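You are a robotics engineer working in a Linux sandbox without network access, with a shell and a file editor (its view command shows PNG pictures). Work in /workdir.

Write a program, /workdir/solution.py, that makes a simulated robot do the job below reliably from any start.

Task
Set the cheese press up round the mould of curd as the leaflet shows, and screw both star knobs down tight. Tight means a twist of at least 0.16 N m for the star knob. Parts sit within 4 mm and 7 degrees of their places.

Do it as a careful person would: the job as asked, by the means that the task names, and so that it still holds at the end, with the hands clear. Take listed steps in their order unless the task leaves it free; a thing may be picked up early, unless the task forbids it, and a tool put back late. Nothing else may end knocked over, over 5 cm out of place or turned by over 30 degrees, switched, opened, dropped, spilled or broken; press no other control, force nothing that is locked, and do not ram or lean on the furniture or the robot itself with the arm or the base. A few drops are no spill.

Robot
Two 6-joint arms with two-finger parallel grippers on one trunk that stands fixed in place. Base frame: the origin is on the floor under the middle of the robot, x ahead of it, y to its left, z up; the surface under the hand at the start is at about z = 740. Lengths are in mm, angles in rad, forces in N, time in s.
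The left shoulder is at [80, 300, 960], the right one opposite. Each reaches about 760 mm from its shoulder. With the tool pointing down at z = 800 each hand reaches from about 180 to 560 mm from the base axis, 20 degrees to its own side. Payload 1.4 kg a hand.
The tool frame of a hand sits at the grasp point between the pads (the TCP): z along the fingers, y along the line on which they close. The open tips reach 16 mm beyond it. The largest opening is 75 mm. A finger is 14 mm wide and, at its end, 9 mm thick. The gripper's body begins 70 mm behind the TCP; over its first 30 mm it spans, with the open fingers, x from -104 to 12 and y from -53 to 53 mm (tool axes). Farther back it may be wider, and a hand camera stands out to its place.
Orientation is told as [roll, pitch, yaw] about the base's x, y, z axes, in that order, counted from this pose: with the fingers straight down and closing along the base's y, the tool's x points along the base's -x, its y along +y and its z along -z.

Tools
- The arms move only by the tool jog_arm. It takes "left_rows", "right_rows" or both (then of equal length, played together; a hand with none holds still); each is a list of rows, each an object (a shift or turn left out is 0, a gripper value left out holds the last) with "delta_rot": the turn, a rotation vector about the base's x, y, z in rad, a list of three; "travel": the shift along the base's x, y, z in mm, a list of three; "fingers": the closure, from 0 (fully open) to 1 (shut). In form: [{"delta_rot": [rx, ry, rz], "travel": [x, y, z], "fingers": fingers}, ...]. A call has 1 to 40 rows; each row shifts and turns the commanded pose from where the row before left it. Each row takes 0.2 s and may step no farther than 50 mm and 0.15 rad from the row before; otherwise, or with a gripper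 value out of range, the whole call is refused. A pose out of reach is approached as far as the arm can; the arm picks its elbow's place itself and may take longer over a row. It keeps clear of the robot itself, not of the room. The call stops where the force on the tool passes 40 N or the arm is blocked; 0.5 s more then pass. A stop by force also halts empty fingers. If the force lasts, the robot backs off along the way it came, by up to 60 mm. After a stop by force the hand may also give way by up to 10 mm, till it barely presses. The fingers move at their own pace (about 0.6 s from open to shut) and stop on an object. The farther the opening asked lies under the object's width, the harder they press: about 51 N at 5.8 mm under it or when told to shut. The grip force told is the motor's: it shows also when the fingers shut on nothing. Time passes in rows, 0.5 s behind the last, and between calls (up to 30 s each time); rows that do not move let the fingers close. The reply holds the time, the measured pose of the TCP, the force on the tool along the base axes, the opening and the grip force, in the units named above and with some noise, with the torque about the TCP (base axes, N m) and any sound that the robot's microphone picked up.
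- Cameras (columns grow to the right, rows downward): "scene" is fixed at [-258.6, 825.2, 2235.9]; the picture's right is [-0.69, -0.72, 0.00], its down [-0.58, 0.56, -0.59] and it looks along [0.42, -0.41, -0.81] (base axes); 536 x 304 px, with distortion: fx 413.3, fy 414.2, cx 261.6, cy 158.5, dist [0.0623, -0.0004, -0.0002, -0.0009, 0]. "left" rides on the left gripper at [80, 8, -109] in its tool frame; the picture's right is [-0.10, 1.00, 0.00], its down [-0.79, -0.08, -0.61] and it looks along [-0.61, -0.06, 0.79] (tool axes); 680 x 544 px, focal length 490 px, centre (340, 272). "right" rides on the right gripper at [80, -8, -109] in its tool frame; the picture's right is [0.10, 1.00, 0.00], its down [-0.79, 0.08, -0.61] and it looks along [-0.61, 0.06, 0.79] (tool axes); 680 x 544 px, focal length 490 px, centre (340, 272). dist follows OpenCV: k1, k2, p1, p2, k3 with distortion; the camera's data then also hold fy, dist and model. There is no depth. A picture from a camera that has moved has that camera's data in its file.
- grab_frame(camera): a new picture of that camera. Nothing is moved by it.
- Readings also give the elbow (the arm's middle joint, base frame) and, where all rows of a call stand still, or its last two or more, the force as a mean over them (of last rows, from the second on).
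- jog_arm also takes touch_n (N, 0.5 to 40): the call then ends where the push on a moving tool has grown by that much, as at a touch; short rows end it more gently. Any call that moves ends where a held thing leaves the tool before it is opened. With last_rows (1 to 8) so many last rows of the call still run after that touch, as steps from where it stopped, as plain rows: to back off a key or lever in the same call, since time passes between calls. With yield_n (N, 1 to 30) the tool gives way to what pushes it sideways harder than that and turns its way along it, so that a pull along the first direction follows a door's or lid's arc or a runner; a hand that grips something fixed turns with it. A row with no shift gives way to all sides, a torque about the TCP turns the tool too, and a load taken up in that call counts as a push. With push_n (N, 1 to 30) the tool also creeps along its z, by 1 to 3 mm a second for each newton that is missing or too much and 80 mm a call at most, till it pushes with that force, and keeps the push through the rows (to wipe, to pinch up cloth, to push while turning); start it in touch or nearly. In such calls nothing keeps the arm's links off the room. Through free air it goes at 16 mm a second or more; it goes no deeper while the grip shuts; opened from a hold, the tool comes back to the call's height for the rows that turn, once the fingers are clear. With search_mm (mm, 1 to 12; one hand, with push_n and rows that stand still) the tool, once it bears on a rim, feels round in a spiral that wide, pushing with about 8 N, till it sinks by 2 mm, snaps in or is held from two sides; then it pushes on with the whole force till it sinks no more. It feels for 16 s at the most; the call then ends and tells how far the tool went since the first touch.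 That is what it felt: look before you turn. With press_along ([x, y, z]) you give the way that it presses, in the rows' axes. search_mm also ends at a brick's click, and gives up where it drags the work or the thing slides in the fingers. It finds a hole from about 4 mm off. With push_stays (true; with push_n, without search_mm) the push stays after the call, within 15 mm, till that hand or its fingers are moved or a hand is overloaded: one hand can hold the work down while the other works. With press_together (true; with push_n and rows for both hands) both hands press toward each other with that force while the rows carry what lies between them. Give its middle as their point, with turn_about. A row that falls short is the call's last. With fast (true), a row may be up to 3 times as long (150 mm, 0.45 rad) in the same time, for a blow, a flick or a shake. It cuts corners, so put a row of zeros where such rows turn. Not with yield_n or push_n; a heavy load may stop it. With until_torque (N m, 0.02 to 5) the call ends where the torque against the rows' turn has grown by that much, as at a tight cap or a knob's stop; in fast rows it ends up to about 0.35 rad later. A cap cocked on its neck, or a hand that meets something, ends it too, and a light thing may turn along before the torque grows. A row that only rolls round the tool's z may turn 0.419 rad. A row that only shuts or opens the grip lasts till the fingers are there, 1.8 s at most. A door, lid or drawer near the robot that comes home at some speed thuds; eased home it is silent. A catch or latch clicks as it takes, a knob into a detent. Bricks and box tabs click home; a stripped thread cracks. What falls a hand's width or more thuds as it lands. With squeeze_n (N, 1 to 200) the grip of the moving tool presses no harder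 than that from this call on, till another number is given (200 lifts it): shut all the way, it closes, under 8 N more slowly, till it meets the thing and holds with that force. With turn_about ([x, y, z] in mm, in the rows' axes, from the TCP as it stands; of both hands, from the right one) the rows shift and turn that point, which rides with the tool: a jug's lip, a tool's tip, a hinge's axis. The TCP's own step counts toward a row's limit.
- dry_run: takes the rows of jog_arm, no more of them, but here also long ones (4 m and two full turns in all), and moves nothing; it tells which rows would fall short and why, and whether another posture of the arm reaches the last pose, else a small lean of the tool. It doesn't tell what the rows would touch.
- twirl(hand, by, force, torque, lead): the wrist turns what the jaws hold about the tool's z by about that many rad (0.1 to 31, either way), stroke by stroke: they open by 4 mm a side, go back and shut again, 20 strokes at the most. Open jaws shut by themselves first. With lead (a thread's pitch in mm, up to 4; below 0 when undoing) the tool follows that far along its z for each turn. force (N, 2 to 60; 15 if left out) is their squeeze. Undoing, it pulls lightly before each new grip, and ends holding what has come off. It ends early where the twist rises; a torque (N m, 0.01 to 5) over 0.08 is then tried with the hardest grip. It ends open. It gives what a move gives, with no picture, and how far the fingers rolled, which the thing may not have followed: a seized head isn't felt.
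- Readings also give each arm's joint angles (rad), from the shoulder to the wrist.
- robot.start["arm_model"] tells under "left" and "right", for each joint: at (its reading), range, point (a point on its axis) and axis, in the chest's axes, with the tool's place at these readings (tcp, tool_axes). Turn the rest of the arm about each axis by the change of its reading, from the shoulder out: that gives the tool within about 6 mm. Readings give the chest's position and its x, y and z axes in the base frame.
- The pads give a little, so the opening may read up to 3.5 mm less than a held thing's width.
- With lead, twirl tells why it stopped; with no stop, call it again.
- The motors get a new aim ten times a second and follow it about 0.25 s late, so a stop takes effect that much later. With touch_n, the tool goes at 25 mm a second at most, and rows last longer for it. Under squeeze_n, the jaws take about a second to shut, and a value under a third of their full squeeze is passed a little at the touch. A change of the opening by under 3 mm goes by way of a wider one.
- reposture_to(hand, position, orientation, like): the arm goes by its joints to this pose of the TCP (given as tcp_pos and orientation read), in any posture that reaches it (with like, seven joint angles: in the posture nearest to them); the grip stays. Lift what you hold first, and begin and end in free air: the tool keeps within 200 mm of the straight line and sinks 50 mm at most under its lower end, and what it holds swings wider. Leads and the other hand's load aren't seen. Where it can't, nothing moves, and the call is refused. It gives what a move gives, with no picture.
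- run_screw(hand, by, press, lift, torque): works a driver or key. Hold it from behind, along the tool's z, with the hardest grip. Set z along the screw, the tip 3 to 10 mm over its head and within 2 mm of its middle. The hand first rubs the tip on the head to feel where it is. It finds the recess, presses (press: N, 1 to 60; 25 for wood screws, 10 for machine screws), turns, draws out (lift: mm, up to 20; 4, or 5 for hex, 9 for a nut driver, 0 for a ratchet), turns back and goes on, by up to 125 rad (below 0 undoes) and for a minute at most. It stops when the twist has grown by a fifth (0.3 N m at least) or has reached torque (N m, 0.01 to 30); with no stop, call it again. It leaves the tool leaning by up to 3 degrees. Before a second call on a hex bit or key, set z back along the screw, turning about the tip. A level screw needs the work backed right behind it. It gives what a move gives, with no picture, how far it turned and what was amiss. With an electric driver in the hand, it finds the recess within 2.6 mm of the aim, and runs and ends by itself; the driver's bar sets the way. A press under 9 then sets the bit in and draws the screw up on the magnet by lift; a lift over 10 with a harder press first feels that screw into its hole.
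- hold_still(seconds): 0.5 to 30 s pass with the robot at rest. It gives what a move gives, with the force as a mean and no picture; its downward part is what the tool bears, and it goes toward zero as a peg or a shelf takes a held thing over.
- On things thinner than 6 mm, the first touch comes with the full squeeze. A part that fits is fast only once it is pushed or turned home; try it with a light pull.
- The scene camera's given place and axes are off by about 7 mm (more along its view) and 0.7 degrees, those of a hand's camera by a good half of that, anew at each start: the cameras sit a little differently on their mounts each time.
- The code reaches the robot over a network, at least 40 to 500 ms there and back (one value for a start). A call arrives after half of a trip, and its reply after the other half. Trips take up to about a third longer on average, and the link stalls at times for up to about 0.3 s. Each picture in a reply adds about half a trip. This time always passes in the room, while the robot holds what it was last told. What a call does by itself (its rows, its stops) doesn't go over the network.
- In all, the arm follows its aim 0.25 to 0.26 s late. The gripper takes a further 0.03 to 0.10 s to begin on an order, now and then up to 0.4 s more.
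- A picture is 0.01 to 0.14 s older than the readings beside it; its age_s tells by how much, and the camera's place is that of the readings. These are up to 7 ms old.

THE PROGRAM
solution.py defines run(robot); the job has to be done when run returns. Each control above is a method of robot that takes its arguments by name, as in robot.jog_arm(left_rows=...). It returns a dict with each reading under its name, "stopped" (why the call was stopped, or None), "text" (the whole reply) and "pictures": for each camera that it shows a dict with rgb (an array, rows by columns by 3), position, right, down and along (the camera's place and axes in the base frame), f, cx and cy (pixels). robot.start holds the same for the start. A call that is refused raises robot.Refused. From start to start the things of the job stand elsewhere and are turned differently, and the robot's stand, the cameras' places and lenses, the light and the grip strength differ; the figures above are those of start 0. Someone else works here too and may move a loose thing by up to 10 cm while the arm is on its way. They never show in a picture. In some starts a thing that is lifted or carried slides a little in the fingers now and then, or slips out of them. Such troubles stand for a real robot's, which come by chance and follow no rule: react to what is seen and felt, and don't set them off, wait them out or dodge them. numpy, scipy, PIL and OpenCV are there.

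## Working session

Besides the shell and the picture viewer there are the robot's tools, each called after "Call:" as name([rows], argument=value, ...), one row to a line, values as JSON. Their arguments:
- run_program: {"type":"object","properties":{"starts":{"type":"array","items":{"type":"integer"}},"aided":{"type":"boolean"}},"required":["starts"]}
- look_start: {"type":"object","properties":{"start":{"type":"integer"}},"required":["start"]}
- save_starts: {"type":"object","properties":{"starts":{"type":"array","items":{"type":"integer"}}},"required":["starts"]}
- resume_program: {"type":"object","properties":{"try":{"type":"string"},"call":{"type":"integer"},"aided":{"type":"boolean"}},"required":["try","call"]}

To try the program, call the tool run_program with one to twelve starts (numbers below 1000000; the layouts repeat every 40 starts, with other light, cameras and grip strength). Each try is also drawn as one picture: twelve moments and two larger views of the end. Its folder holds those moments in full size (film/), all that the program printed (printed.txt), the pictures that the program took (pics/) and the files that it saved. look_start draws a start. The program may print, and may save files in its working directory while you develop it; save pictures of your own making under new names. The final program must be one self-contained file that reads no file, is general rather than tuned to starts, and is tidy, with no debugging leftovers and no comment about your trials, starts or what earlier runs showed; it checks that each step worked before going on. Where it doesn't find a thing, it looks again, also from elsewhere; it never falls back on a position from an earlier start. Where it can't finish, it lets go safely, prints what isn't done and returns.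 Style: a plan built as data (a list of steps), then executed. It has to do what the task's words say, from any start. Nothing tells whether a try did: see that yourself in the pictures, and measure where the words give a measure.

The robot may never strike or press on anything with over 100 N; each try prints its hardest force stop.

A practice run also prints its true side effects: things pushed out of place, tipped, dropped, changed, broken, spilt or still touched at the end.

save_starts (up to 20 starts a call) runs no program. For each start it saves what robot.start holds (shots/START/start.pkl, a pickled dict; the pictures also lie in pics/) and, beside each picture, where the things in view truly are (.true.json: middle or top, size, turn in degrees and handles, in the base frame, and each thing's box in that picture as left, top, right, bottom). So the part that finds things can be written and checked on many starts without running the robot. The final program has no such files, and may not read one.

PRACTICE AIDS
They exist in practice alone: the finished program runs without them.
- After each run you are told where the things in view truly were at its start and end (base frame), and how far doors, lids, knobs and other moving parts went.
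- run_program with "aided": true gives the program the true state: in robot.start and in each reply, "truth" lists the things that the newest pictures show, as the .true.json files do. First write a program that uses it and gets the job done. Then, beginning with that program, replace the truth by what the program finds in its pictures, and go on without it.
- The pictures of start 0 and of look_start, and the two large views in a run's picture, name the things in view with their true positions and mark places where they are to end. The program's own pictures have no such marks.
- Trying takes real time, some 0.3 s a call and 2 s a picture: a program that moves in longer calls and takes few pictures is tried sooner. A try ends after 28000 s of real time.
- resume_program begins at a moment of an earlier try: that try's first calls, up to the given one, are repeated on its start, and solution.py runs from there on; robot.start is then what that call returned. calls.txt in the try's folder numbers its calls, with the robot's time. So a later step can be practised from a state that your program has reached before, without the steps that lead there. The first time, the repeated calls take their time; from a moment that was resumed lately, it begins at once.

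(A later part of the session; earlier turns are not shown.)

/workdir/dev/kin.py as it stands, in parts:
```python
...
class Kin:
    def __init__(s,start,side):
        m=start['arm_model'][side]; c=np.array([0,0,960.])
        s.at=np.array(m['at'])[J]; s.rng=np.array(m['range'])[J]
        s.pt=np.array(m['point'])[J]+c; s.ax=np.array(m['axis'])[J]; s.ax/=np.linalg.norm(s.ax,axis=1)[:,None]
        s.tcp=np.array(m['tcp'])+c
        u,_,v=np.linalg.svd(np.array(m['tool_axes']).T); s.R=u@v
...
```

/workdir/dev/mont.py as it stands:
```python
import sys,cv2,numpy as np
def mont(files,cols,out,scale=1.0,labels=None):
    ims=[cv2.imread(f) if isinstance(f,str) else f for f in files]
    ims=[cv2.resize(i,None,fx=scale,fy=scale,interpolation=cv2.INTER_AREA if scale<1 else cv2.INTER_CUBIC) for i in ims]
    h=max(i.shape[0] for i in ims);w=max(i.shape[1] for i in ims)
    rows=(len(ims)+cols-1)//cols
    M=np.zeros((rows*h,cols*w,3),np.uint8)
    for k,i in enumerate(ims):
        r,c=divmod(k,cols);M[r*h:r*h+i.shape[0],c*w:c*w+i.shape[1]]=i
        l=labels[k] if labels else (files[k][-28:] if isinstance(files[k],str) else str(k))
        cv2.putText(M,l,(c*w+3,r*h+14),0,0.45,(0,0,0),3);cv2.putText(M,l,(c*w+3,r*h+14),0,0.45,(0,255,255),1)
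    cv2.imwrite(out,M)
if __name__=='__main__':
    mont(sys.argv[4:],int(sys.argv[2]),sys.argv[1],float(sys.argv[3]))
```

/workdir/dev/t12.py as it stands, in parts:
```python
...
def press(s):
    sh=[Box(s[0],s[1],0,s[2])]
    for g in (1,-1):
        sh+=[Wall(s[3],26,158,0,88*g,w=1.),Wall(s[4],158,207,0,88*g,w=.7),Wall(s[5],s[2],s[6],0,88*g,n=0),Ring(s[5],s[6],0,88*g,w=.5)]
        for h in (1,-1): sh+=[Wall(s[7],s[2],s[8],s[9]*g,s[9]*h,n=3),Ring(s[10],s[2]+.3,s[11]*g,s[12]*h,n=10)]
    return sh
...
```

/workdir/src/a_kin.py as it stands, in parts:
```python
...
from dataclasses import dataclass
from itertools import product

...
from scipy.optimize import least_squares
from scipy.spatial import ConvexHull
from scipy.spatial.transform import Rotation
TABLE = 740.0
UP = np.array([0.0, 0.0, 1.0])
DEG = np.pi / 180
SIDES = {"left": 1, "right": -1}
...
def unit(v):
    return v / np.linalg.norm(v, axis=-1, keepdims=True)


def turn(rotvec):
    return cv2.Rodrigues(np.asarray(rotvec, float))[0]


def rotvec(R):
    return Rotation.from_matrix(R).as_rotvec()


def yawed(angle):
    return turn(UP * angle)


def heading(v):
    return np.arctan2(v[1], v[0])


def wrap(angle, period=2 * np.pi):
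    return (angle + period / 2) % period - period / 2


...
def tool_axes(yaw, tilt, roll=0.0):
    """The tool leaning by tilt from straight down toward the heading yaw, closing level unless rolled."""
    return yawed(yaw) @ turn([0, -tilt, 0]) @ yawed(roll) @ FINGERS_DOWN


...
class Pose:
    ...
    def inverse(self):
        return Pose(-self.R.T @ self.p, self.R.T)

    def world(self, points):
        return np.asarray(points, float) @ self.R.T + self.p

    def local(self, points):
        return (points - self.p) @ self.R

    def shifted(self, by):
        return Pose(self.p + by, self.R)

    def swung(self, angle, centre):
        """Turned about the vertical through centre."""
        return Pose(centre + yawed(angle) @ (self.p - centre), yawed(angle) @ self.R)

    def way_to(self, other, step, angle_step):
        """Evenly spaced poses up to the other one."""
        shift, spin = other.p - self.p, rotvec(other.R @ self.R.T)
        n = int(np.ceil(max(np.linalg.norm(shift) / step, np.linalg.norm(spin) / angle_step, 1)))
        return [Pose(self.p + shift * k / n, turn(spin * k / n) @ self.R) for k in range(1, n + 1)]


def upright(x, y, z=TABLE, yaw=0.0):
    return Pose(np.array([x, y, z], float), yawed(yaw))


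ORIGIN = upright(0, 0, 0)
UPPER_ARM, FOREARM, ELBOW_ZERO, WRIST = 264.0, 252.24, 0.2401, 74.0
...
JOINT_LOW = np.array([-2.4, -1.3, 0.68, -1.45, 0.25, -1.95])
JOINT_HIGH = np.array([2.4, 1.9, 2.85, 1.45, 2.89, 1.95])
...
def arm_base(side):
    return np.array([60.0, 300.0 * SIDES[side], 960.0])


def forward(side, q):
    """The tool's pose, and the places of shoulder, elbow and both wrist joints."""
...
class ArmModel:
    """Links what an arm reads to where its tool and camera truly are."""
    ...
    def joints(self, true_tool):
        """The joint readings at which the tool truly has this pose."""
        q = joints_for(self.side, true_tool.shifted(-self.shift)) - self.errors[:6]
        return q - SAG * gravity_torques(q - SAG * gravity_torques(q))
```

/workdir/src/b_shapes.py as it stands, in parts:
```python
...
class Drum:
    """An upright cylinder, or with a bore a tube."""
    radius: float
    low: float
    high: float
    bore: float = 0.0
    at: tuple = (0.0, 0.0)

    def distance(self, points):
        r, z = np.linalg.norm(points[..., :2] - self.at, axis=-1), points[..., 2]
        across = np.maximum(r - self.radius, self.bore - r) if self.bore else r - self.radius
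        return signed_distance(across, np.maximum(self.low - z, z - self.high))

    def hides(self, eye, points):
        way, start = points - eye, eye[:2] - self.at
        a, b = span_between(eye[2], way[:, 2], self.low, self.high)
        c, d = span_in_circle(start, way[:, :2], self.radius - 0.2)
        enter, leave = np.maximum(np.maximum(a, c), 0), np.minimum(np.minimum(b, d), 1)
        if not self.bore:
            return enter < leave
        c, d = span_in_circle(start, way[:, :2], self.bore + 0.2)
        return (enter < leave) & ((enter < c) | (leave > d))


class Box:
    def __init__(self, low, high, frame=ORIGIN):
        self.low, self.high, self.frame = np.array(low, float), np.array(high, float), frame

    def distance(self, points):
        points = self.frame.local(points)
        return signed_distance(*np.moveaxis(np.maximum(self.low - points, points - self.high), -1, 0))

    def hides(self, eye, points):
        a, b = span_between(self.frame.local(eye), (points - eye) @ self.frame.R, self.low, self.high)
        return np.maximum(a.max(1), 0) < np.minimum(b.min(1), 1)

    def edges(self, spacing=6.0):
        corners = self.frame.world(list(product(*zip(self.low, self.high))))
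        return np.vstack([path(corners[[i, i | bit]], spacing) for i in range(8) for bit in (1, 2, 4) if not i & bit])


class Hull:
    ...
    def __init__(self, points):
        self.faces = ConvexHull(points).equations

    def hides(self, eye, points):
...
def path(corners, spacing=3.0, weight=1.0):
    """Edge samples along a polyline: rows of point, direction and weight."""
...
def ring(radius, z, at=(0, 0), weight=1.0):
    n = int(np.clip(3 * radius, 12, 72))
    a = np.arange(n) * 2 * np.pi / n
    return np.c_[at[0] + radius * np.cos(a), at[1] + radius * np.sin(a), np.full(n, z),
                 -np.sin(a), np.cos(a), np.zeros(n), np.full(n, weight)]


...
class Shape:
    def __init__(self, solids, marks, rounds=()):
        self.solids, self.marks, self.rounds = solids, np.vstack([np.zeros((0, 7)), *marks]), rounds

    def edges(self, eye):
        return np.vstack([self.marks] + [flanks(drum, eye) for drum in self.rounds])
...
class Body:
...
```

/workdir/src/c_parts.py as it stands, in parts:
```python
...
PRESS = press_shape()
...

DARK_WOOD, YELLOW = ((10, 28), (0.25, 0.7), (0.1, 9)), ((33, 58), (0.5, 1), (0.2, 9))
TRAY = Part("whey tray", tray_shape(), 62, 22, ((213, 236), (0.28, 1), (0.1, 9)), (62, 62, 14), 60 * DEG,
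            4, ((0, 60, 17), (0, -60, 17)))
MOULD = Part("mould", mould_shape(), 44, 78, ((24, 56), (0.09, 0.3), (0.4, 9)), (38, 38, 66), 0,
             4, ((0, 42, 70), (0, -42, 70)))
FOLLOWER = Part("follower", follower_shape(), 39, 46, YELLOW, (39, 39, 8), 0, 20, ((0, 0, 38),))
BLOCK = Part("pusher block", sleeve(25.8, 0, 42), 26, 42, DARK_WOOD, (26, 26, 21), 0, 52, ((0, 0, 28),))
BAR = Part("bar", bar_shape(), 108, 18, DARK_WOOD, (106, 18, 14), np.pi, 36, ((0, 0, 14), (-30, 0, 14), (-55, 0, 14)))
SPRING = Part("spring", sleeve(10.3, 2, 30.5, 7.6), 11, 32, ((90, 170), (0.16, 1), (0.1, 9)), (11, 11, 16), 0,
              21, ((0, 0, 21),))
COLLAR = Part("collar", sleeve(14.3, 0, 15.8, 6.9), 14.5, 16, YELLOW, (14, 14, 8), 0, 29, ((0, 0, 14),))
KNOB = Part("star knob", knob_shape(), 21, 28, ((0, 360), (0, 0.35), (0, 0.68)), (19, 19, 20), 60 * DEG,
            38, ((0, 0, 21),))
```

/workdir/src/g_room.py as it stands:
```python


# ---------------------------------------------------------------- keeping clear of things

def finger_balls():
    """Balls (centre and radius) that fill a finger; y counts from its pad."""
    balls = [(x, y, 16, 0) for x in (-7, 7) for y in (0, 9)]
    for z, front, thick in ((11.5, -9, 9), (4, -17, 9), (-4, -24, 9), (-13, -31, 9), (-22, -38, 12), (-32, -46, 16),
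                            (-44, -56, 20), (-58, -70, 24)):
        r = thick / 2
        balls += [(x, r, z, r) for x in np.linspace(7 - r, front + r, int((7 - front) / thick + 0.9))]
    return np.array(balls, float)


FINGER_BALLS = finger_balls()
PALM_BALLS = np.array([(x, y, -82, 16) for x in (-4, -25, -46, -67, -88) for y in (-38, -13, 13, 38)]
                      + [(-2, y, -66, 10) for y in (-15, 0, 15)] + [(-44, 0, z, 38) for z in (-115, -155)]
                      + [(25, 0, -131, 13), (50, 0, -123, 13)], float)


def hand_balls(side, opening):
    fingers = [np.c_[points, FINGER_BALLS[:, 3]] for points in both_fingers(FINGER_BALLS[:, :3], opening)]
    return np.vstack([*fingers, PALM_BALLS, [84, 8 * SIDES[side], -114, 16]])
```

View /workdir/dev/m1.png

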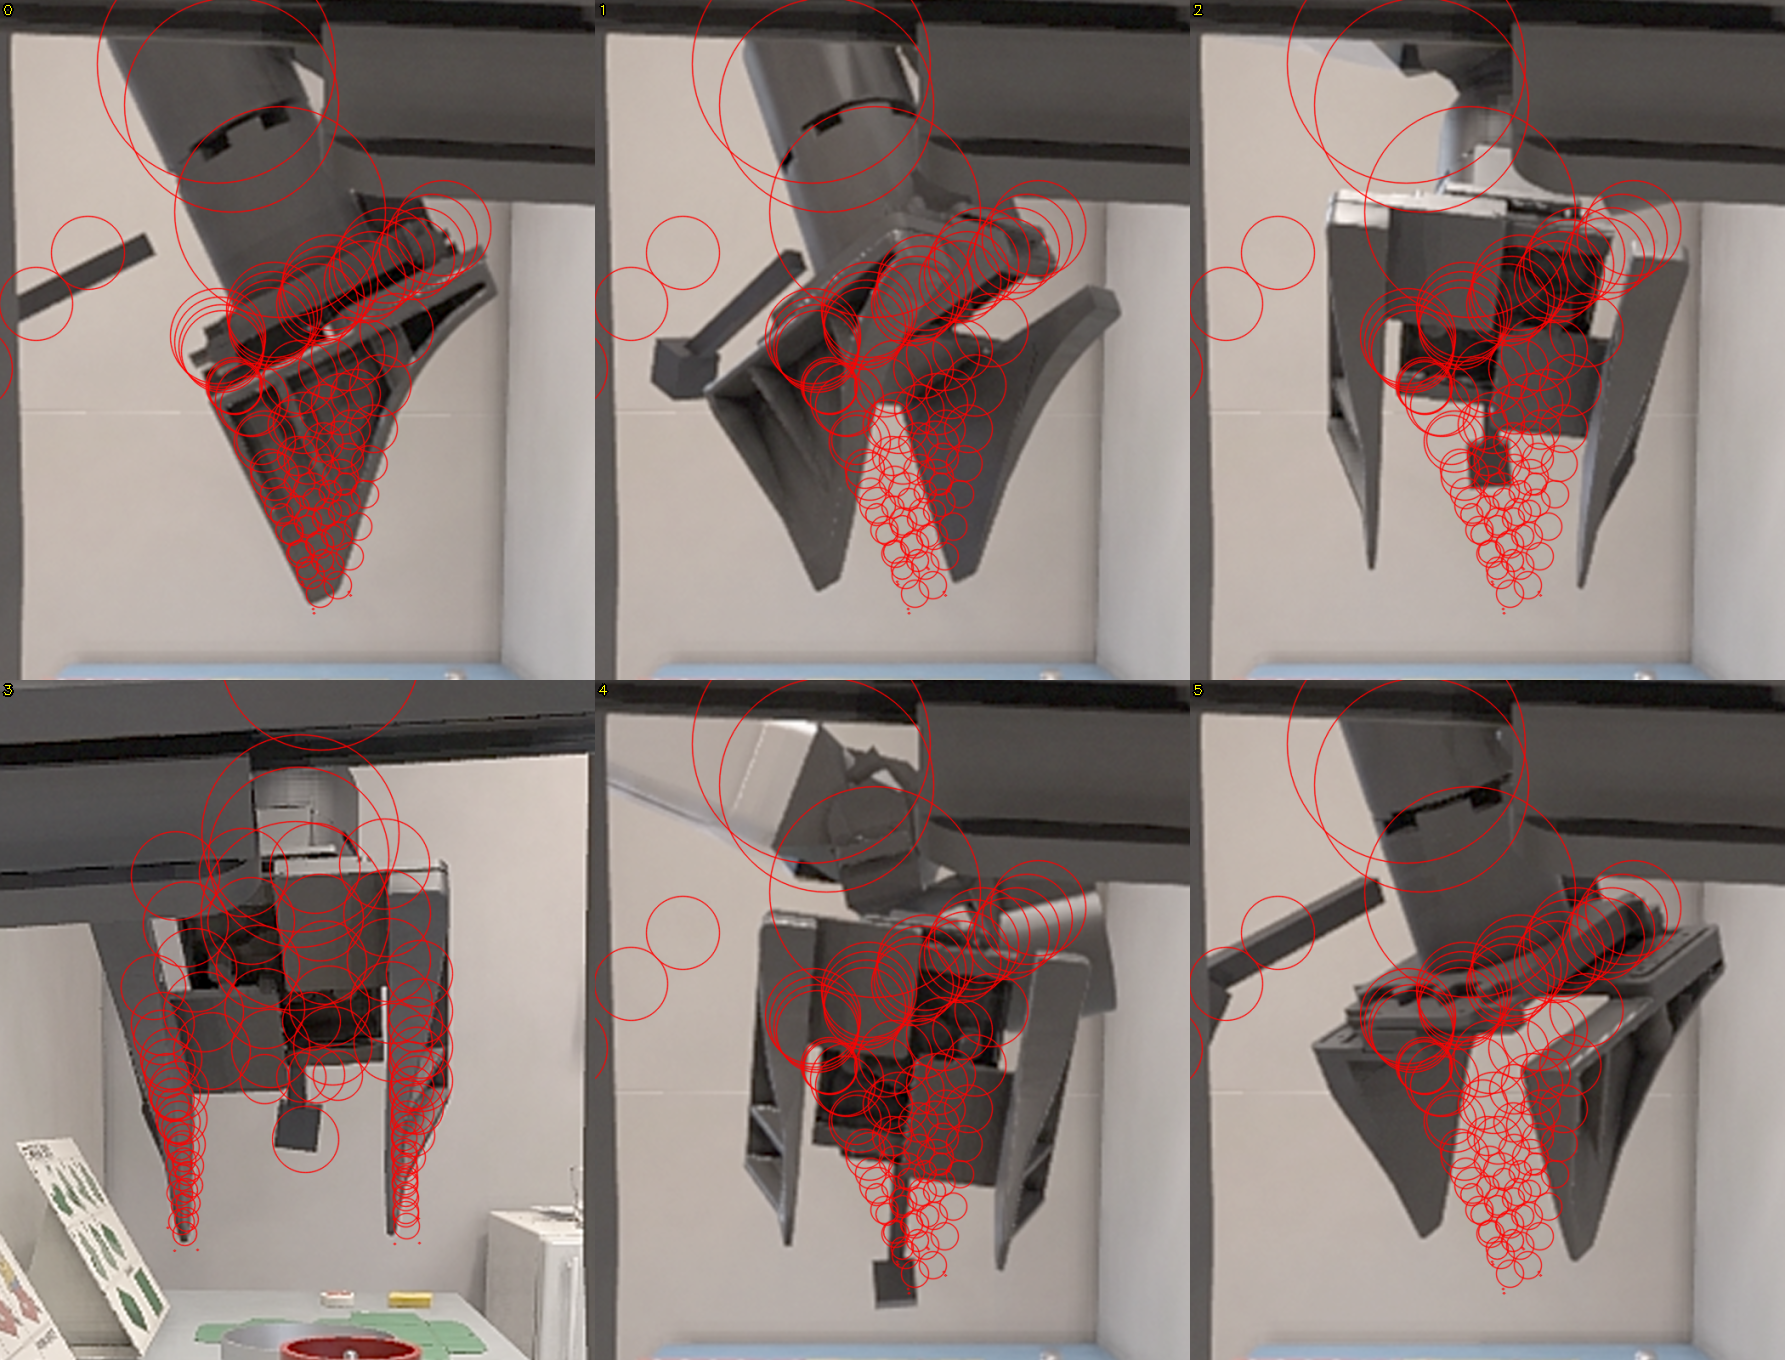

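```bash
cd /workdir; python - <<'E'
import pickle
d=pickle.load(open('shots/0/start.pkl','rb'))
for j in d['arm_model']['left']['joints'] if 'joints' in d['arm_model']['left'] else d['arm_model']['left']: print(j)
s=open('src/g_room.py').read()
s=s.replace("""    balls = [(x, y, 16, 0) for x in (-7, 7) for y in (0, 9)]
""","""    balls = [(x, y, 16, 0) for x in (-7, 7) for y in (0, 9)] + [(-79, 8, -62, 9), (-94, 8, -66, 9)]
""").replace("""[(x, y, -82, 16) for x in (-4, -25, -46, -67, -88) for y in (-38, -13, 13, 38)]
                      + [(-2, y, -66, 10) for y in (-15, 0, 15)] + [(-44, 0, z, 38) for z in (-115, -155)]
                      + [(25, 0, -131, 13), (50, 0, -123, 13)], float)""","""[(x, y, -78, 16) for x in (-4, -25, -46, -67, -88) for y in (-37, -13, 13, 37)]
                      + [(-44, 0, z, 36) for z in (-115, -155)] + [(25, 0, -114, 10), (50, 0, -114, 10)], float)""").replace("[84, 8 * SIDES[side], -114, 16]","[83, 8 * SIDES[side], -113, 18]")
s+='''

def part_balls(part):
    """Balls that fill a part roughly."""
    if part is BAR:
        return np.array([(x, y, 9, 9) for x in np.linspace(-97, 97, 14) for y in (-9, 9)])
    r = min(part.height / 2, 11)
    rim = ring(part.radius - r, 0)[::3, :2] if part.radius > 16 else ring(part.radius - r + 0.1, 0)[::2, :2]
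    levels = [r] if part is FOLLOWER else np.linspace(r, part.height - r, int(part.height / 20 + 1))
    return np.array([(*at, z, r) for at in rim for z in levels])


TABLE_TOP = Body(Shape([Box((170, -2000, -40), (2000, 2000, 0))], []), upright(0, 0))
STAND = Body(Shape([Box((-300, -425, 790), (165, 425, 865)), Box((-300, -380, 790), (125, 380, 1500))], []), ORIGIN)
UNSEEN = Body(Shape([Box((180, -900, 0), (900, 900, 215))], []), upright(0, 0))
# In the press's frame: the wall behind it, and what belongs to the neighbouring jobs on either side.
NEIGHBOURS = Shape([Box((280, -2000, 0), (400, 2000, 900)), Box((-400, 450, 0), (300, 900, 50)),
                    Box((-400, -900, 0), (300, -450, 50)), Box((-300, -900, 0), (300, -720, 200)),
                    Box((0, -900, 0), (200, -450, 300), Pose(np.array([40.0, 0, 0]), turn([0, 27 * DEG, 0])))], [])


@dataclass(eq=False)
class Thing:
    """One of the loose parts, and where it was last seen."""
    part: Part
    pose: Pose
    fitted: bool = False

    @property
    def body(self):
        return Body(self.part.shape, self.pose)

    @property
    def bulk(self):
        return Body(KNOB_BULK if self.part is KNOB else self.part.shape, self.pose)


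class Room:
    def __init__(self):
        self.press, self.fixtures, self.things = None, [STAND, UNSEEN], []

    def obstacles(self, without=None):
        return self.fixtures + [thing.bulk for thing in self.things if thing is not without]

    def in_sight(self, without=None):
        return self.fixtures + [thing.body for thing in self.things if thing is not without]


def gaps(bodies, centres, radii):
    """For each set of balls, the least gap to the bodies, up to 40."""
    least = np.full(centres.shape[:2], 40.0)
    for body in bodies:
        near = np.linalg.norm(centres - body.pose.p, axis=-1) - radii < body.shape.reach + 40
        if near.any():
            least[near] = np.minimum(least[near], body.distance(centres[near]) - np.broadcast_to(radii, near.shape)[near])
    return least.min(1)


def slack(model, tool):
    """How far an arm's joints stay from their ends at a pose; negative where it is out of reach."""
    q = model.joints(tool)
    return min((q - JOINT_LOW).min(), (JOINT_HIGH - q).min(), q[2] + model.errors[2] - ELBOW_ZERO - 0.2)


def clearance(model, poses, balls, bodies):
    """For each tool pose, the gap that the balls riding on the tool and the forearm leave to the bodies."""
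    links = np.array([forward(model.side, model.joints(pose))[1] for pose in poses])
    forearm = np.stack([links[:, 3], links[:, 2], 0.3 * links[:, 1] + 0.7 * links[:, 2]], axis=1)
    centres = np.concatenate([[pose.world(balls[:, :3]) for pose in poses], forearm], axis=1)
    return gaps(bodies, centres, np.r_[balls[:, 3], 40, 40, 40])
'''
open('src/g_room.py','w').write(s)
s=open('src/b_shapes.py').read()
s=s.replace("""    at: tuple = (0.0, 0.0)

""","""    at: tuple = (0.0, 0.0)

    @property
    def reach(self):
        return np.hypot(np.hypot(*self.at) + self.radius, self.high)

""").replace("""np.array(high, float), frame
""","""np.array(high, float), frame
        self.corners = frame.world(list(product(*zip(low, high))))
        self.reach = np.linalg.norm(self.corners, axis=1).max()
""").replace("""        corners = self.frame.world(list(product(*zip(self.low, self.high))))
        return np.vstack([path(corners[[i, i | bit]], spacing) for i in range(8) for bit in (1, 2, 4) if not i & bit])""","""        pairs = [[i, i | bit] for i in range(8) for bit in (1, 2, 4) if not i & bit]
        return np.vstack([path(self.corners[pair], spacing) for pair in pairs])""").replace("""        self.faces = ConvexHull(points).equations
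""","""        self.faces, self.reach = ConvexHull(points).equations, np.linalg.norm(points, axis=1).max()
""").replace("""*marks]), rounds
""","""*marks]), rounds
        self.reach = max((solid.reach for solid in solids), default=0)
""")
open('src/b_shapes.py','w').write(s)
s=open('src/c_parts.py').read()
s=s.replace("""DARK_WOOD, YELLOW =""","""def leaflet_shape():
    \"\"\"An A3 sheet on a wedge, in the sheet's own frame, with the large picture of the press from above.\"\"\"
    frames = [[(0, y0, z0), (0, y1, z0), (0, y1, z1), (0, y0, z1), (0, y0, z0)]
              for y0, y1, z0, z1 in ((-210, 210, 2, 297), (-155, -44, 12, 81))]
    return Shape([Box((0, -210, 0), (180, 210, 297))], [path(frames[0], 12), path(frames[1], 5)])


LEAFLET, LEAFLET_LEAN = leaflet_shape(), Pose(np.zeros(3), turn([0, 27 * DEG, 0]))
KNOB_BULK = Shape([Drum(21, 0, 28)], [])
DARK_WOOD, YELLOW =""")
open('src/c_parts.py','w').write(s)
E
cat > src/h_plan.py <<'E'


# ---------------------------------------------------------------- choosing grips and ways

PAD = np.array([-1.0, 0.0, 7.0])  # the middle of the pads' ends, in the tool's frame
TILTS = np.array([-30, -15, 0, 15, 25, 35, 42, 47, 53, 60, 68, 76]) * DEG
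BACK_OFF, HOVER = 50.0, 7.0


def wide_open(part):
    return min(part.width + 24, 75)


def just_open(part):
    return part.width + 10


def grip_pose(spot, tilt):
    axes = tool_axes(0, tilt)
    return Pose(np.array(spot) - axes @ PAD, axes)


def spun(pose, angle):
    return Pose(pose.p, pose.R @ yawed(angle))


def spins(part, for_pick):
    """The turns of a part about its own axis that make no difference."""
    step = part.period if part is BAR or (part is KNOB and for_pick) else 10 * DEG
    return np.arange(0, 2 * np.pi - 1e-6, step)


def ways_out(tool):
    """The moves that take open fingers off a part: back along them, slantwise, or straight up."""
    return [-tool.R[:, 2] * BACK_OFF, unit(UP - tool.R[:, 2]) * BACK_OFF, UP * BACK_OFF]


@dataclass
class Option:
    """A pose at which a hand can take or leave a part."""
    cost: float
    tool: Pose
    way_out: np.ndarray


def best_option(model, room, thing, resting, grip, rise, taking):
    """The cheapest way to have a part in this grip at a resting pose and rise above it; None if there is none."""
    part, obstacles, found = thing.part, room.obstacles(thing), []
    balls = hand_balls(model.side, wide_open(part) if taking else just_open(part))
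    for spin in spins(part, taking):
        tool = spun(resting, spin) @ grip
        ease = slack(model, tool)
        ease = min(ease, slack(model, tool.shifted(UP * rise))) if ease > 0 else ease
        if ease > 0:
            q = model.joints(tool)
            found.append((6 * max(0.25 - ease, 0) + 0.5 * abs(q[4] - np.pi / 2) + 0.1 * abs(q[5]), spin, tool))
    best = None
    for strain, spin, tool in sorted(found, key=lambda entry: entry[0]):
        if best and best.cost <= strain:
            break
        own = [TABLE_TOP, Body(part.shape, resting if taking else spun(resting, spin))]
        gap = clearance(model, [tool.shifted(UP * z) for z in np.linspace(0, rise, 3)], balls, obstacles).min()
        for k, way in enumerate(ways_out(tool) if gap > 3 else []):
            poses = [tool.shifted(way * share) for share in (0, 0.33, 0.66, 1)]
            if slack(model, poses[-1]) > 0 and clearance(model, poses, balls, own).min() > 0.5:
                least = min(gap, clearance(model, poses[1:], balls, obstacles).min())
                cost = strain + 0.2 * k + 0.2 * max(14 - least, 0)
                if least > 3 and (not best or cost < best.cost):
                    best = Option(cost, tool, way)
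    return best


@dataclass
class Carry:
    """One hand takes a part in one grip and leaves it somewhere else."""
    cost: float
    side: str
    grip: Pose
    take: Option
    leave: Option


class Stop:
    """A pose at which a part rests; works out on demand how each grip can take or leave it there."""

    def __init__(self, models, room, thing, resting, rise):
        self.resting, self.rise = resting, rise
        self.option = lru_cache(None)(lambda side, spot, tilt, taking: best_option(
            models[side], room, thing, resting, grip_pose(spot, tilt), rise, taking))


def best_carry(part, source, goal):
    best = None
    for side, spot, tilt in product(SIDES, part.grips, TILTS):
        take = source.option(side, spot, tilt, True)
        leave = take and goal.option(side, spot, tilt, False)
        if leave:
            cost = take.cost + leave.cost + 0.6 * abs(tilt - 20 * DEG) + 0.01 * abs(spot[0])
            if not best or cost < best.cost:
                best = Carry(cost, side, grip_pose(spot, tilt), take, leave)
    return best


def free_spots(room, thing, goal):
    """Resting poses where a part can be set down between two grips, the handiest first."""
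    if thing.part is BAR:
        return [upright(*goal.p, yaw) for yaw in np.arange(-45, 46, 15) * DEG]
    places = room.press.world(list(product(np.arange(-160, 61, 20), np.arange(-360, 361, 20), [0])))
    gap = gaps(room.obstacles(thing), places[:, None] + UP * 12, np.array([thing.part.radius + 10]))
    side = 1 if goal.p[1] + thing.pose.p[1] > 0 or thing.part.radius > 25 else -1
    handy = np.array([400, 250 * side if thing.part.radius > 25 else 0, TABLE])
    score = np.linalg.norm(places - handy, axis=1) - 4 * gap + np.where(gap < 10, np.inf, 0)
    spots = []
    while len(spots) < 8 and np.isfinite(score.min()):
        spots.append(upright(*places[score.argmin()]))
        score[np.linalg.norm(places - spots[-1].p, axis=1) < 50] = np.inf
    return spots


def plan_carry(models, room, thing, goal, rise):
    """The next carry that brings a part toward its goal, and where it ends; both None if there is no way."""
    source, end = Stop(models, room, thing, thing.pose, 25), Stop(models, room, thing, goal, rise)
    direct = best_carry(thing.part, source, end)
    cost, best = (direct.cost, (direct, goal)) if direct else (np.inf, (None, None))
    for spot in free_spots(room, thing, goal):
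        if cost < 4:
            break
        between = Stop(models, room, thing, spot, 20)
        first = best_carry(thing.part, source, between)
        second = first and best_carry(thing.part, between, end)
        if second and max(first.cost, second.cost) + 1.5 < cost:
            cost, best = max(first.cost, second.cost) + 1.5, (first, spot)
    return best


def route(model, start, goal, balls, bodies, keep_level):
    """Corners of a way between two tool poses that keeps the balls clear of the bodies; None if there is none."""
    ends = np.minimum(clearance(model, [start, goal], balls, bodies) - 1.5, 16)

    def margin(pose):
        return min(16, *(gap + 0.2 * np.linalg.norm(pose.p - end.p) for gap, end in zip(ends, (start, goal))))

    def passable(poses):
        return (all(slack(model, pose) > min(0, slack(model, start)) - 0.02 for pose in poses)
                and all(clearance(model, poses, balls, bodies) > [margin(pose) for pose in poses]))

    base, corners = arm_base(model.side), []
    for end in (start, goal):
        inward = unit((base - end.p) * [1, 1, 0])
        for up, back in product((0, 50, 110, 180, 250), (0, 70, 160)):
            corner = end.shifted(UP * up + inward * back)
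            facing = corner.swung(wrap(heading(-inward) - heading(corner.R[:, 1]) + np.pi / 2), corner.p)
            corners += [corner, facing] if up or back else []
    if not keep_level:
        corners += [Pose(base + [280, -y * SIDES[model.side], 70], tool_axes(0, 30 * DEG)) for y in (0, 150)]
    nodes = [start, goal] + [corner for corner in corners if passable([corner])]
    length = np.array([[25 + np.linalg.norm(a.p - b.p) + 80 * np.linalg.norm(rotvec(a.R @ b.R.T)) for a in nodes]
                       for b in nodes])
    tried = set()
    while True:
        total, before = dijkstra(length, indices=1, return_predecessors=True)
        if not np.isfinite(total[0]):
            return None
        way = [0]
        while way[-1] != 1:
            way.append(before[way[-1]])
        for a, b in zip(way, way[1:]):
            if (a, b) not in tried and not passable(nodes[a].way_to(nodes[b], 12, 0.08)):
                length[a, b] = length[b, a] = 0
                break
            tried.add((a, b))
        else:
            return [nodes[k] for k in way[1:]]


def viewpoints(model, room, point, yaw, tilt, distance, without=None):
    """Tool poses from which the hand's camera sees a point below the fingertips, the nearest to the wish first."""
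    balls, found = hand_balls(model.side, 75), []
    gaze = np.array([-np.sin(0.37), 0, np.cos(0.37)])
    for swing, lean_by, farther in product(np.arange(-60, 61, 15), (-30, -20, -10, 0, 10, 20, 30), (0, 40, 90, 150)):
        axes = tool_axes(yaw + swing * DEG, tilt + lean_by * DEG)
        tool = Pose(point - axes @ (gaze * (distance + farther) + model.mount.p), axes)
        found.append((abs(swing) + 1.5 * abs(lean_by) + 0.3 * farther, tool))
    for _, tool in sorted(found, key=lambda entry: entry[0]):
        eye = (tool @ model.mount).p
        if (slack(model, tool) > 0.08 and clearance(model, [tool], balls, room.obstacles() + [TABLE_TOP])[0] > 22
                and not any(body.hides(eye, point[None])[0] for body in room.in_sight(without) if body is not UNSEEN)):
            yield tool
E
sed -i 's/^from itertools import product$/from functools import lru_cache\nfrom itertools import product/; s/^from scipy.spatial import ConvexHull$/from scipy.sparse.csgraph import dijkstra\nfrom scipy.spatial import ConvexHull/' src/a_kin.py
cat > dev/lays.py <<'E'
import json
KIND=dict(tray=TRAY,mould=MOULD,follower=FOLLOWER,block=BLOCK,bar=BAR,spring=SPRING,collar=COLLAR,knob=KNOB)
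def layout(k):
    T={}
    for f in glob.glob(f'/workdir/shots/{k}/**/*.true.json',recursive=True):
        d=json.load(open(f));d=d if isinstance(d,list) else d.get('things',d)
        for t in d: T[(t['name'],tuple(t['centre']))]=t
    N={t['name']:t for t in T.values()}
    for n,o in (('cream spout',(-127,-565)),('linen tray',(-166,657)),('separator leaflet',(143,-675))):
        if n in N: c=np.array(N[n]['centre'][:2])-o
    room=Room();room.press=upright(*c);lf=N.get('press leaflet',dict(centre=c+[190,-150],yaw=-90))
    room.fixtures=[STAND,Body(PRESS,room.press),Body(NEIGHBOURS,room.press),Body(LEAFLET,upright(*lf['centre'][:2],yaw=(lf['yaw']+90)*DEG)@upright(-96.5,0,0)@LEAFLET_LEAN)]
    room.things=[Thing(KIND[t['name'].split()[-1]],upright(*t['centre'][:2],yaw=t['yaw']*DEG)) for t in T.values() if t['name'].split()[-1] in KIND and t['name'] not in('linen tray','tap block')]
    return room
E
cat > dev/u14.py <<'E'
from fin import *
exec(open('dev/lays.py').read())
STEPS=[(TRAY,0,19.5,34),(MOULD,0,23.5,43),(FOLLOWER,0,74.5,102),(BLOCK,0,100,121),(BAR,0,142,210)]+[(p,y,s,210) for p,s in((SPRING,160),(COLLAR,192),(KNOB,205)) for y in(88,-88)]
M={s:ArmModel(s,np.array([0,.473,1.623,1.049,1.57,0])) for s in SIDES}
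for k in map(int,sys.argv[1:]):
    room=layout(k);out=[];t0=time.time()
    for part,y,seat,entry in STEPS:
        goal=room.press@upright(0,y,seat,np.pi/2 if part is BAR else 0);c=[t for t in room.things if t.part is part and not t.fitted]
        if not c: continue
        th=max(c,key=lambda t:t.pose.p[1]);s=part.name.split()[-1][:4]
        for it in range(3):
            ca,end=plan_carry(M,room,th,goal,entry+HOVER-seat)
            if not ca: s+=' FAIL';break
            b=hand_balls(ca.side,part.width);pb=part_balls(part);b=np.vstack([b,np.c_[ca.grip.local(pb[:,:3]),pb[:,3]]])
            r=route(M[ca.side],ca.take.tool.shifted(UP*25),ca.leave.tool.shifted(UP*(entry+HOVER-seat if end is goal else 20)),b,room.obstacles(th)+[TABLE_TOP],True)
            s+=f" {ca.side[0]}{np.arctan2(ca.grip.R[0,2],-ca.grip.R[2,2])/DEG:.0f}/{ca.cost:.1f}"+('' if r else ' NOROUTE');th.pose=ca.leave.tool@ca.grip.inverse()
            if end is goal:break
        th.pose=goal;th.fitted=True;out.append(s)
    print(k,room.press.p[:2],' | '.join(out),round(time.time()-t0),flush=True)
E
export OMP_NUM_THREADS=1 OPENBLAS_NUM_THREADS=1; timeout 560 python dev/u14.py 1 3 18 7 23 12 > dev/o1.txt 2>&1 & timeout 560 python dev/u14.py 0 9 15 33 37 14 >dev/o2.txt 2>&1; wait; cat dev/o1.txt dev/o2.txt
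```

```text
at
range
point
axis
slides
tcp
tool_axes
1 [554.  -5.] tray l25/2.0 NOROUTE | moul l47/0.3 | foll l35/0.2 | bloc l35/0.2 | bar l35/2.1 l68/2.3 | spri r53/2.9 | spri r35/1.1 | coll l35/1.0 | coll r35/1.2 | knob r53/1.0 | knob r35/0.8 60
3 [454.  95.] tray l0/1.4 NOROUTE | moul l47/0.3 | foll l15/0.1 | bloc l15/0.1 | bar l15/2.2 | spri l15/0.8 | spri l25/0.9 | coll r53/2.5 | coll r25/0.8 | knob r53/1.8 | knob r25/0.6 78
18 [554. -55.] tray l42/2.2 NOROUTE | moul l53/1.8 | foll l42/0.3 | bloc FAIL | bar l35/1.2 l68/1.9 | spri l42/1.2 | spri r35/1.1 | coll r47/1.2 | coll r35/1.0 | knob r53/1.3 | knob r35/0.7 57
7 [ 504. -105.] tray r25/2.0 | moul l35/0.2 NOROUTE | foll l42/0.4 | bloc r47/0.4 | bar l53/2.8 | spri r35/1.2 | spri r25/1.1 | coll r35/1.0 | coll r25/0.8 | knob r35/1.0 | knob r25/0.5 65
23 [404.  45.] tray l0/1.4 NOROUTE | moul l25/0.2 | foll l25/0.1 | bloc l25/0.1 | bar l15/1.5 | spri r47/1.8 | spri l35/1.2 | coll r35/1.0 | coll r15/0.7 | knob l25/0.6 | knob r15/0.5 81
12 [554.  45.] tray l15/1.8 NOROUTE | moul l42/0.3 | foll l35/0.2 | bloc l35/0.4 | bar l25/0.9 l68/2.4 | spri l35/1.1 | spri r42/1.2 | coll l47/1.1 | knob r53/1.3 l35/0.8 | knob r42/0.3 57
0 [554.  95.] tray l0/1.5 NOROUTE | moul l47/0.4 | foll l42/0.3 | bloc l25/0.1 | bar r47/1.7 r68/2.4 | spri l35/1.1 | spri r42/1.2 | coll l35/1.0 | coll l47/1.1 | knob l35/0.8 | knob r42/0.8 75
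9 [ 504. -105.] tray r0/1.7 | moul l35/0.4 NOROUTE | foll l42/0.4 | bloc l42/0.3 | bar l53/3.0 | spri r35/1.5 | spri r25/0.9 | coll r35/1.1 | coll r25/0.8 | knob r35/0.8 | knob r25/0.5 66
15 [ 504. -105.] tray r0/1.6 | moul l35/0.2 NOROUTE | foll l60/0.6 | bloc l42/0.4 | bar r25/2.2 l68/1.7 | spri r35/1.1 | spri r25/0.9 | coll l35/1.0 | coll r25/0.8 | knob r35/0.8 | knob r25/0.5 74
33 [404.  45.] tray l0/1.5 NOROUTE | moul l25/0.2 | foll l15/0.1 | bloc l15/0.2 | bar l15/1.5 | spri l15/0.8 | spri r15/0.9 | coll r35/1.4 | coll r15/0.7 | knob l15/0.3 | knob r15/0.5 87
37 [ 504. -105.] tray r42/2.1 NOROUTE | moul l47/0.4 | foll l42/0.4 | bloc r35/0.2 | bar l53/3.5 | spri r42/2.2 | spri r25/0.9 | coll r35/1.0 | coll r25/0.8 | knob r35/0.8 | knob r25/0.5 64
14 [454. -55.] tray r0/1.5 NOROUTE | moul l35/0.2 | foll l25/0.1 | bloc l35/0.2 | bar r25/2.3 | spri FAIL | spri r15/0.8 | coll l53/1.2 | coll r15/0.8 | knob r42/0.9 | knob r15/0.4 60
```

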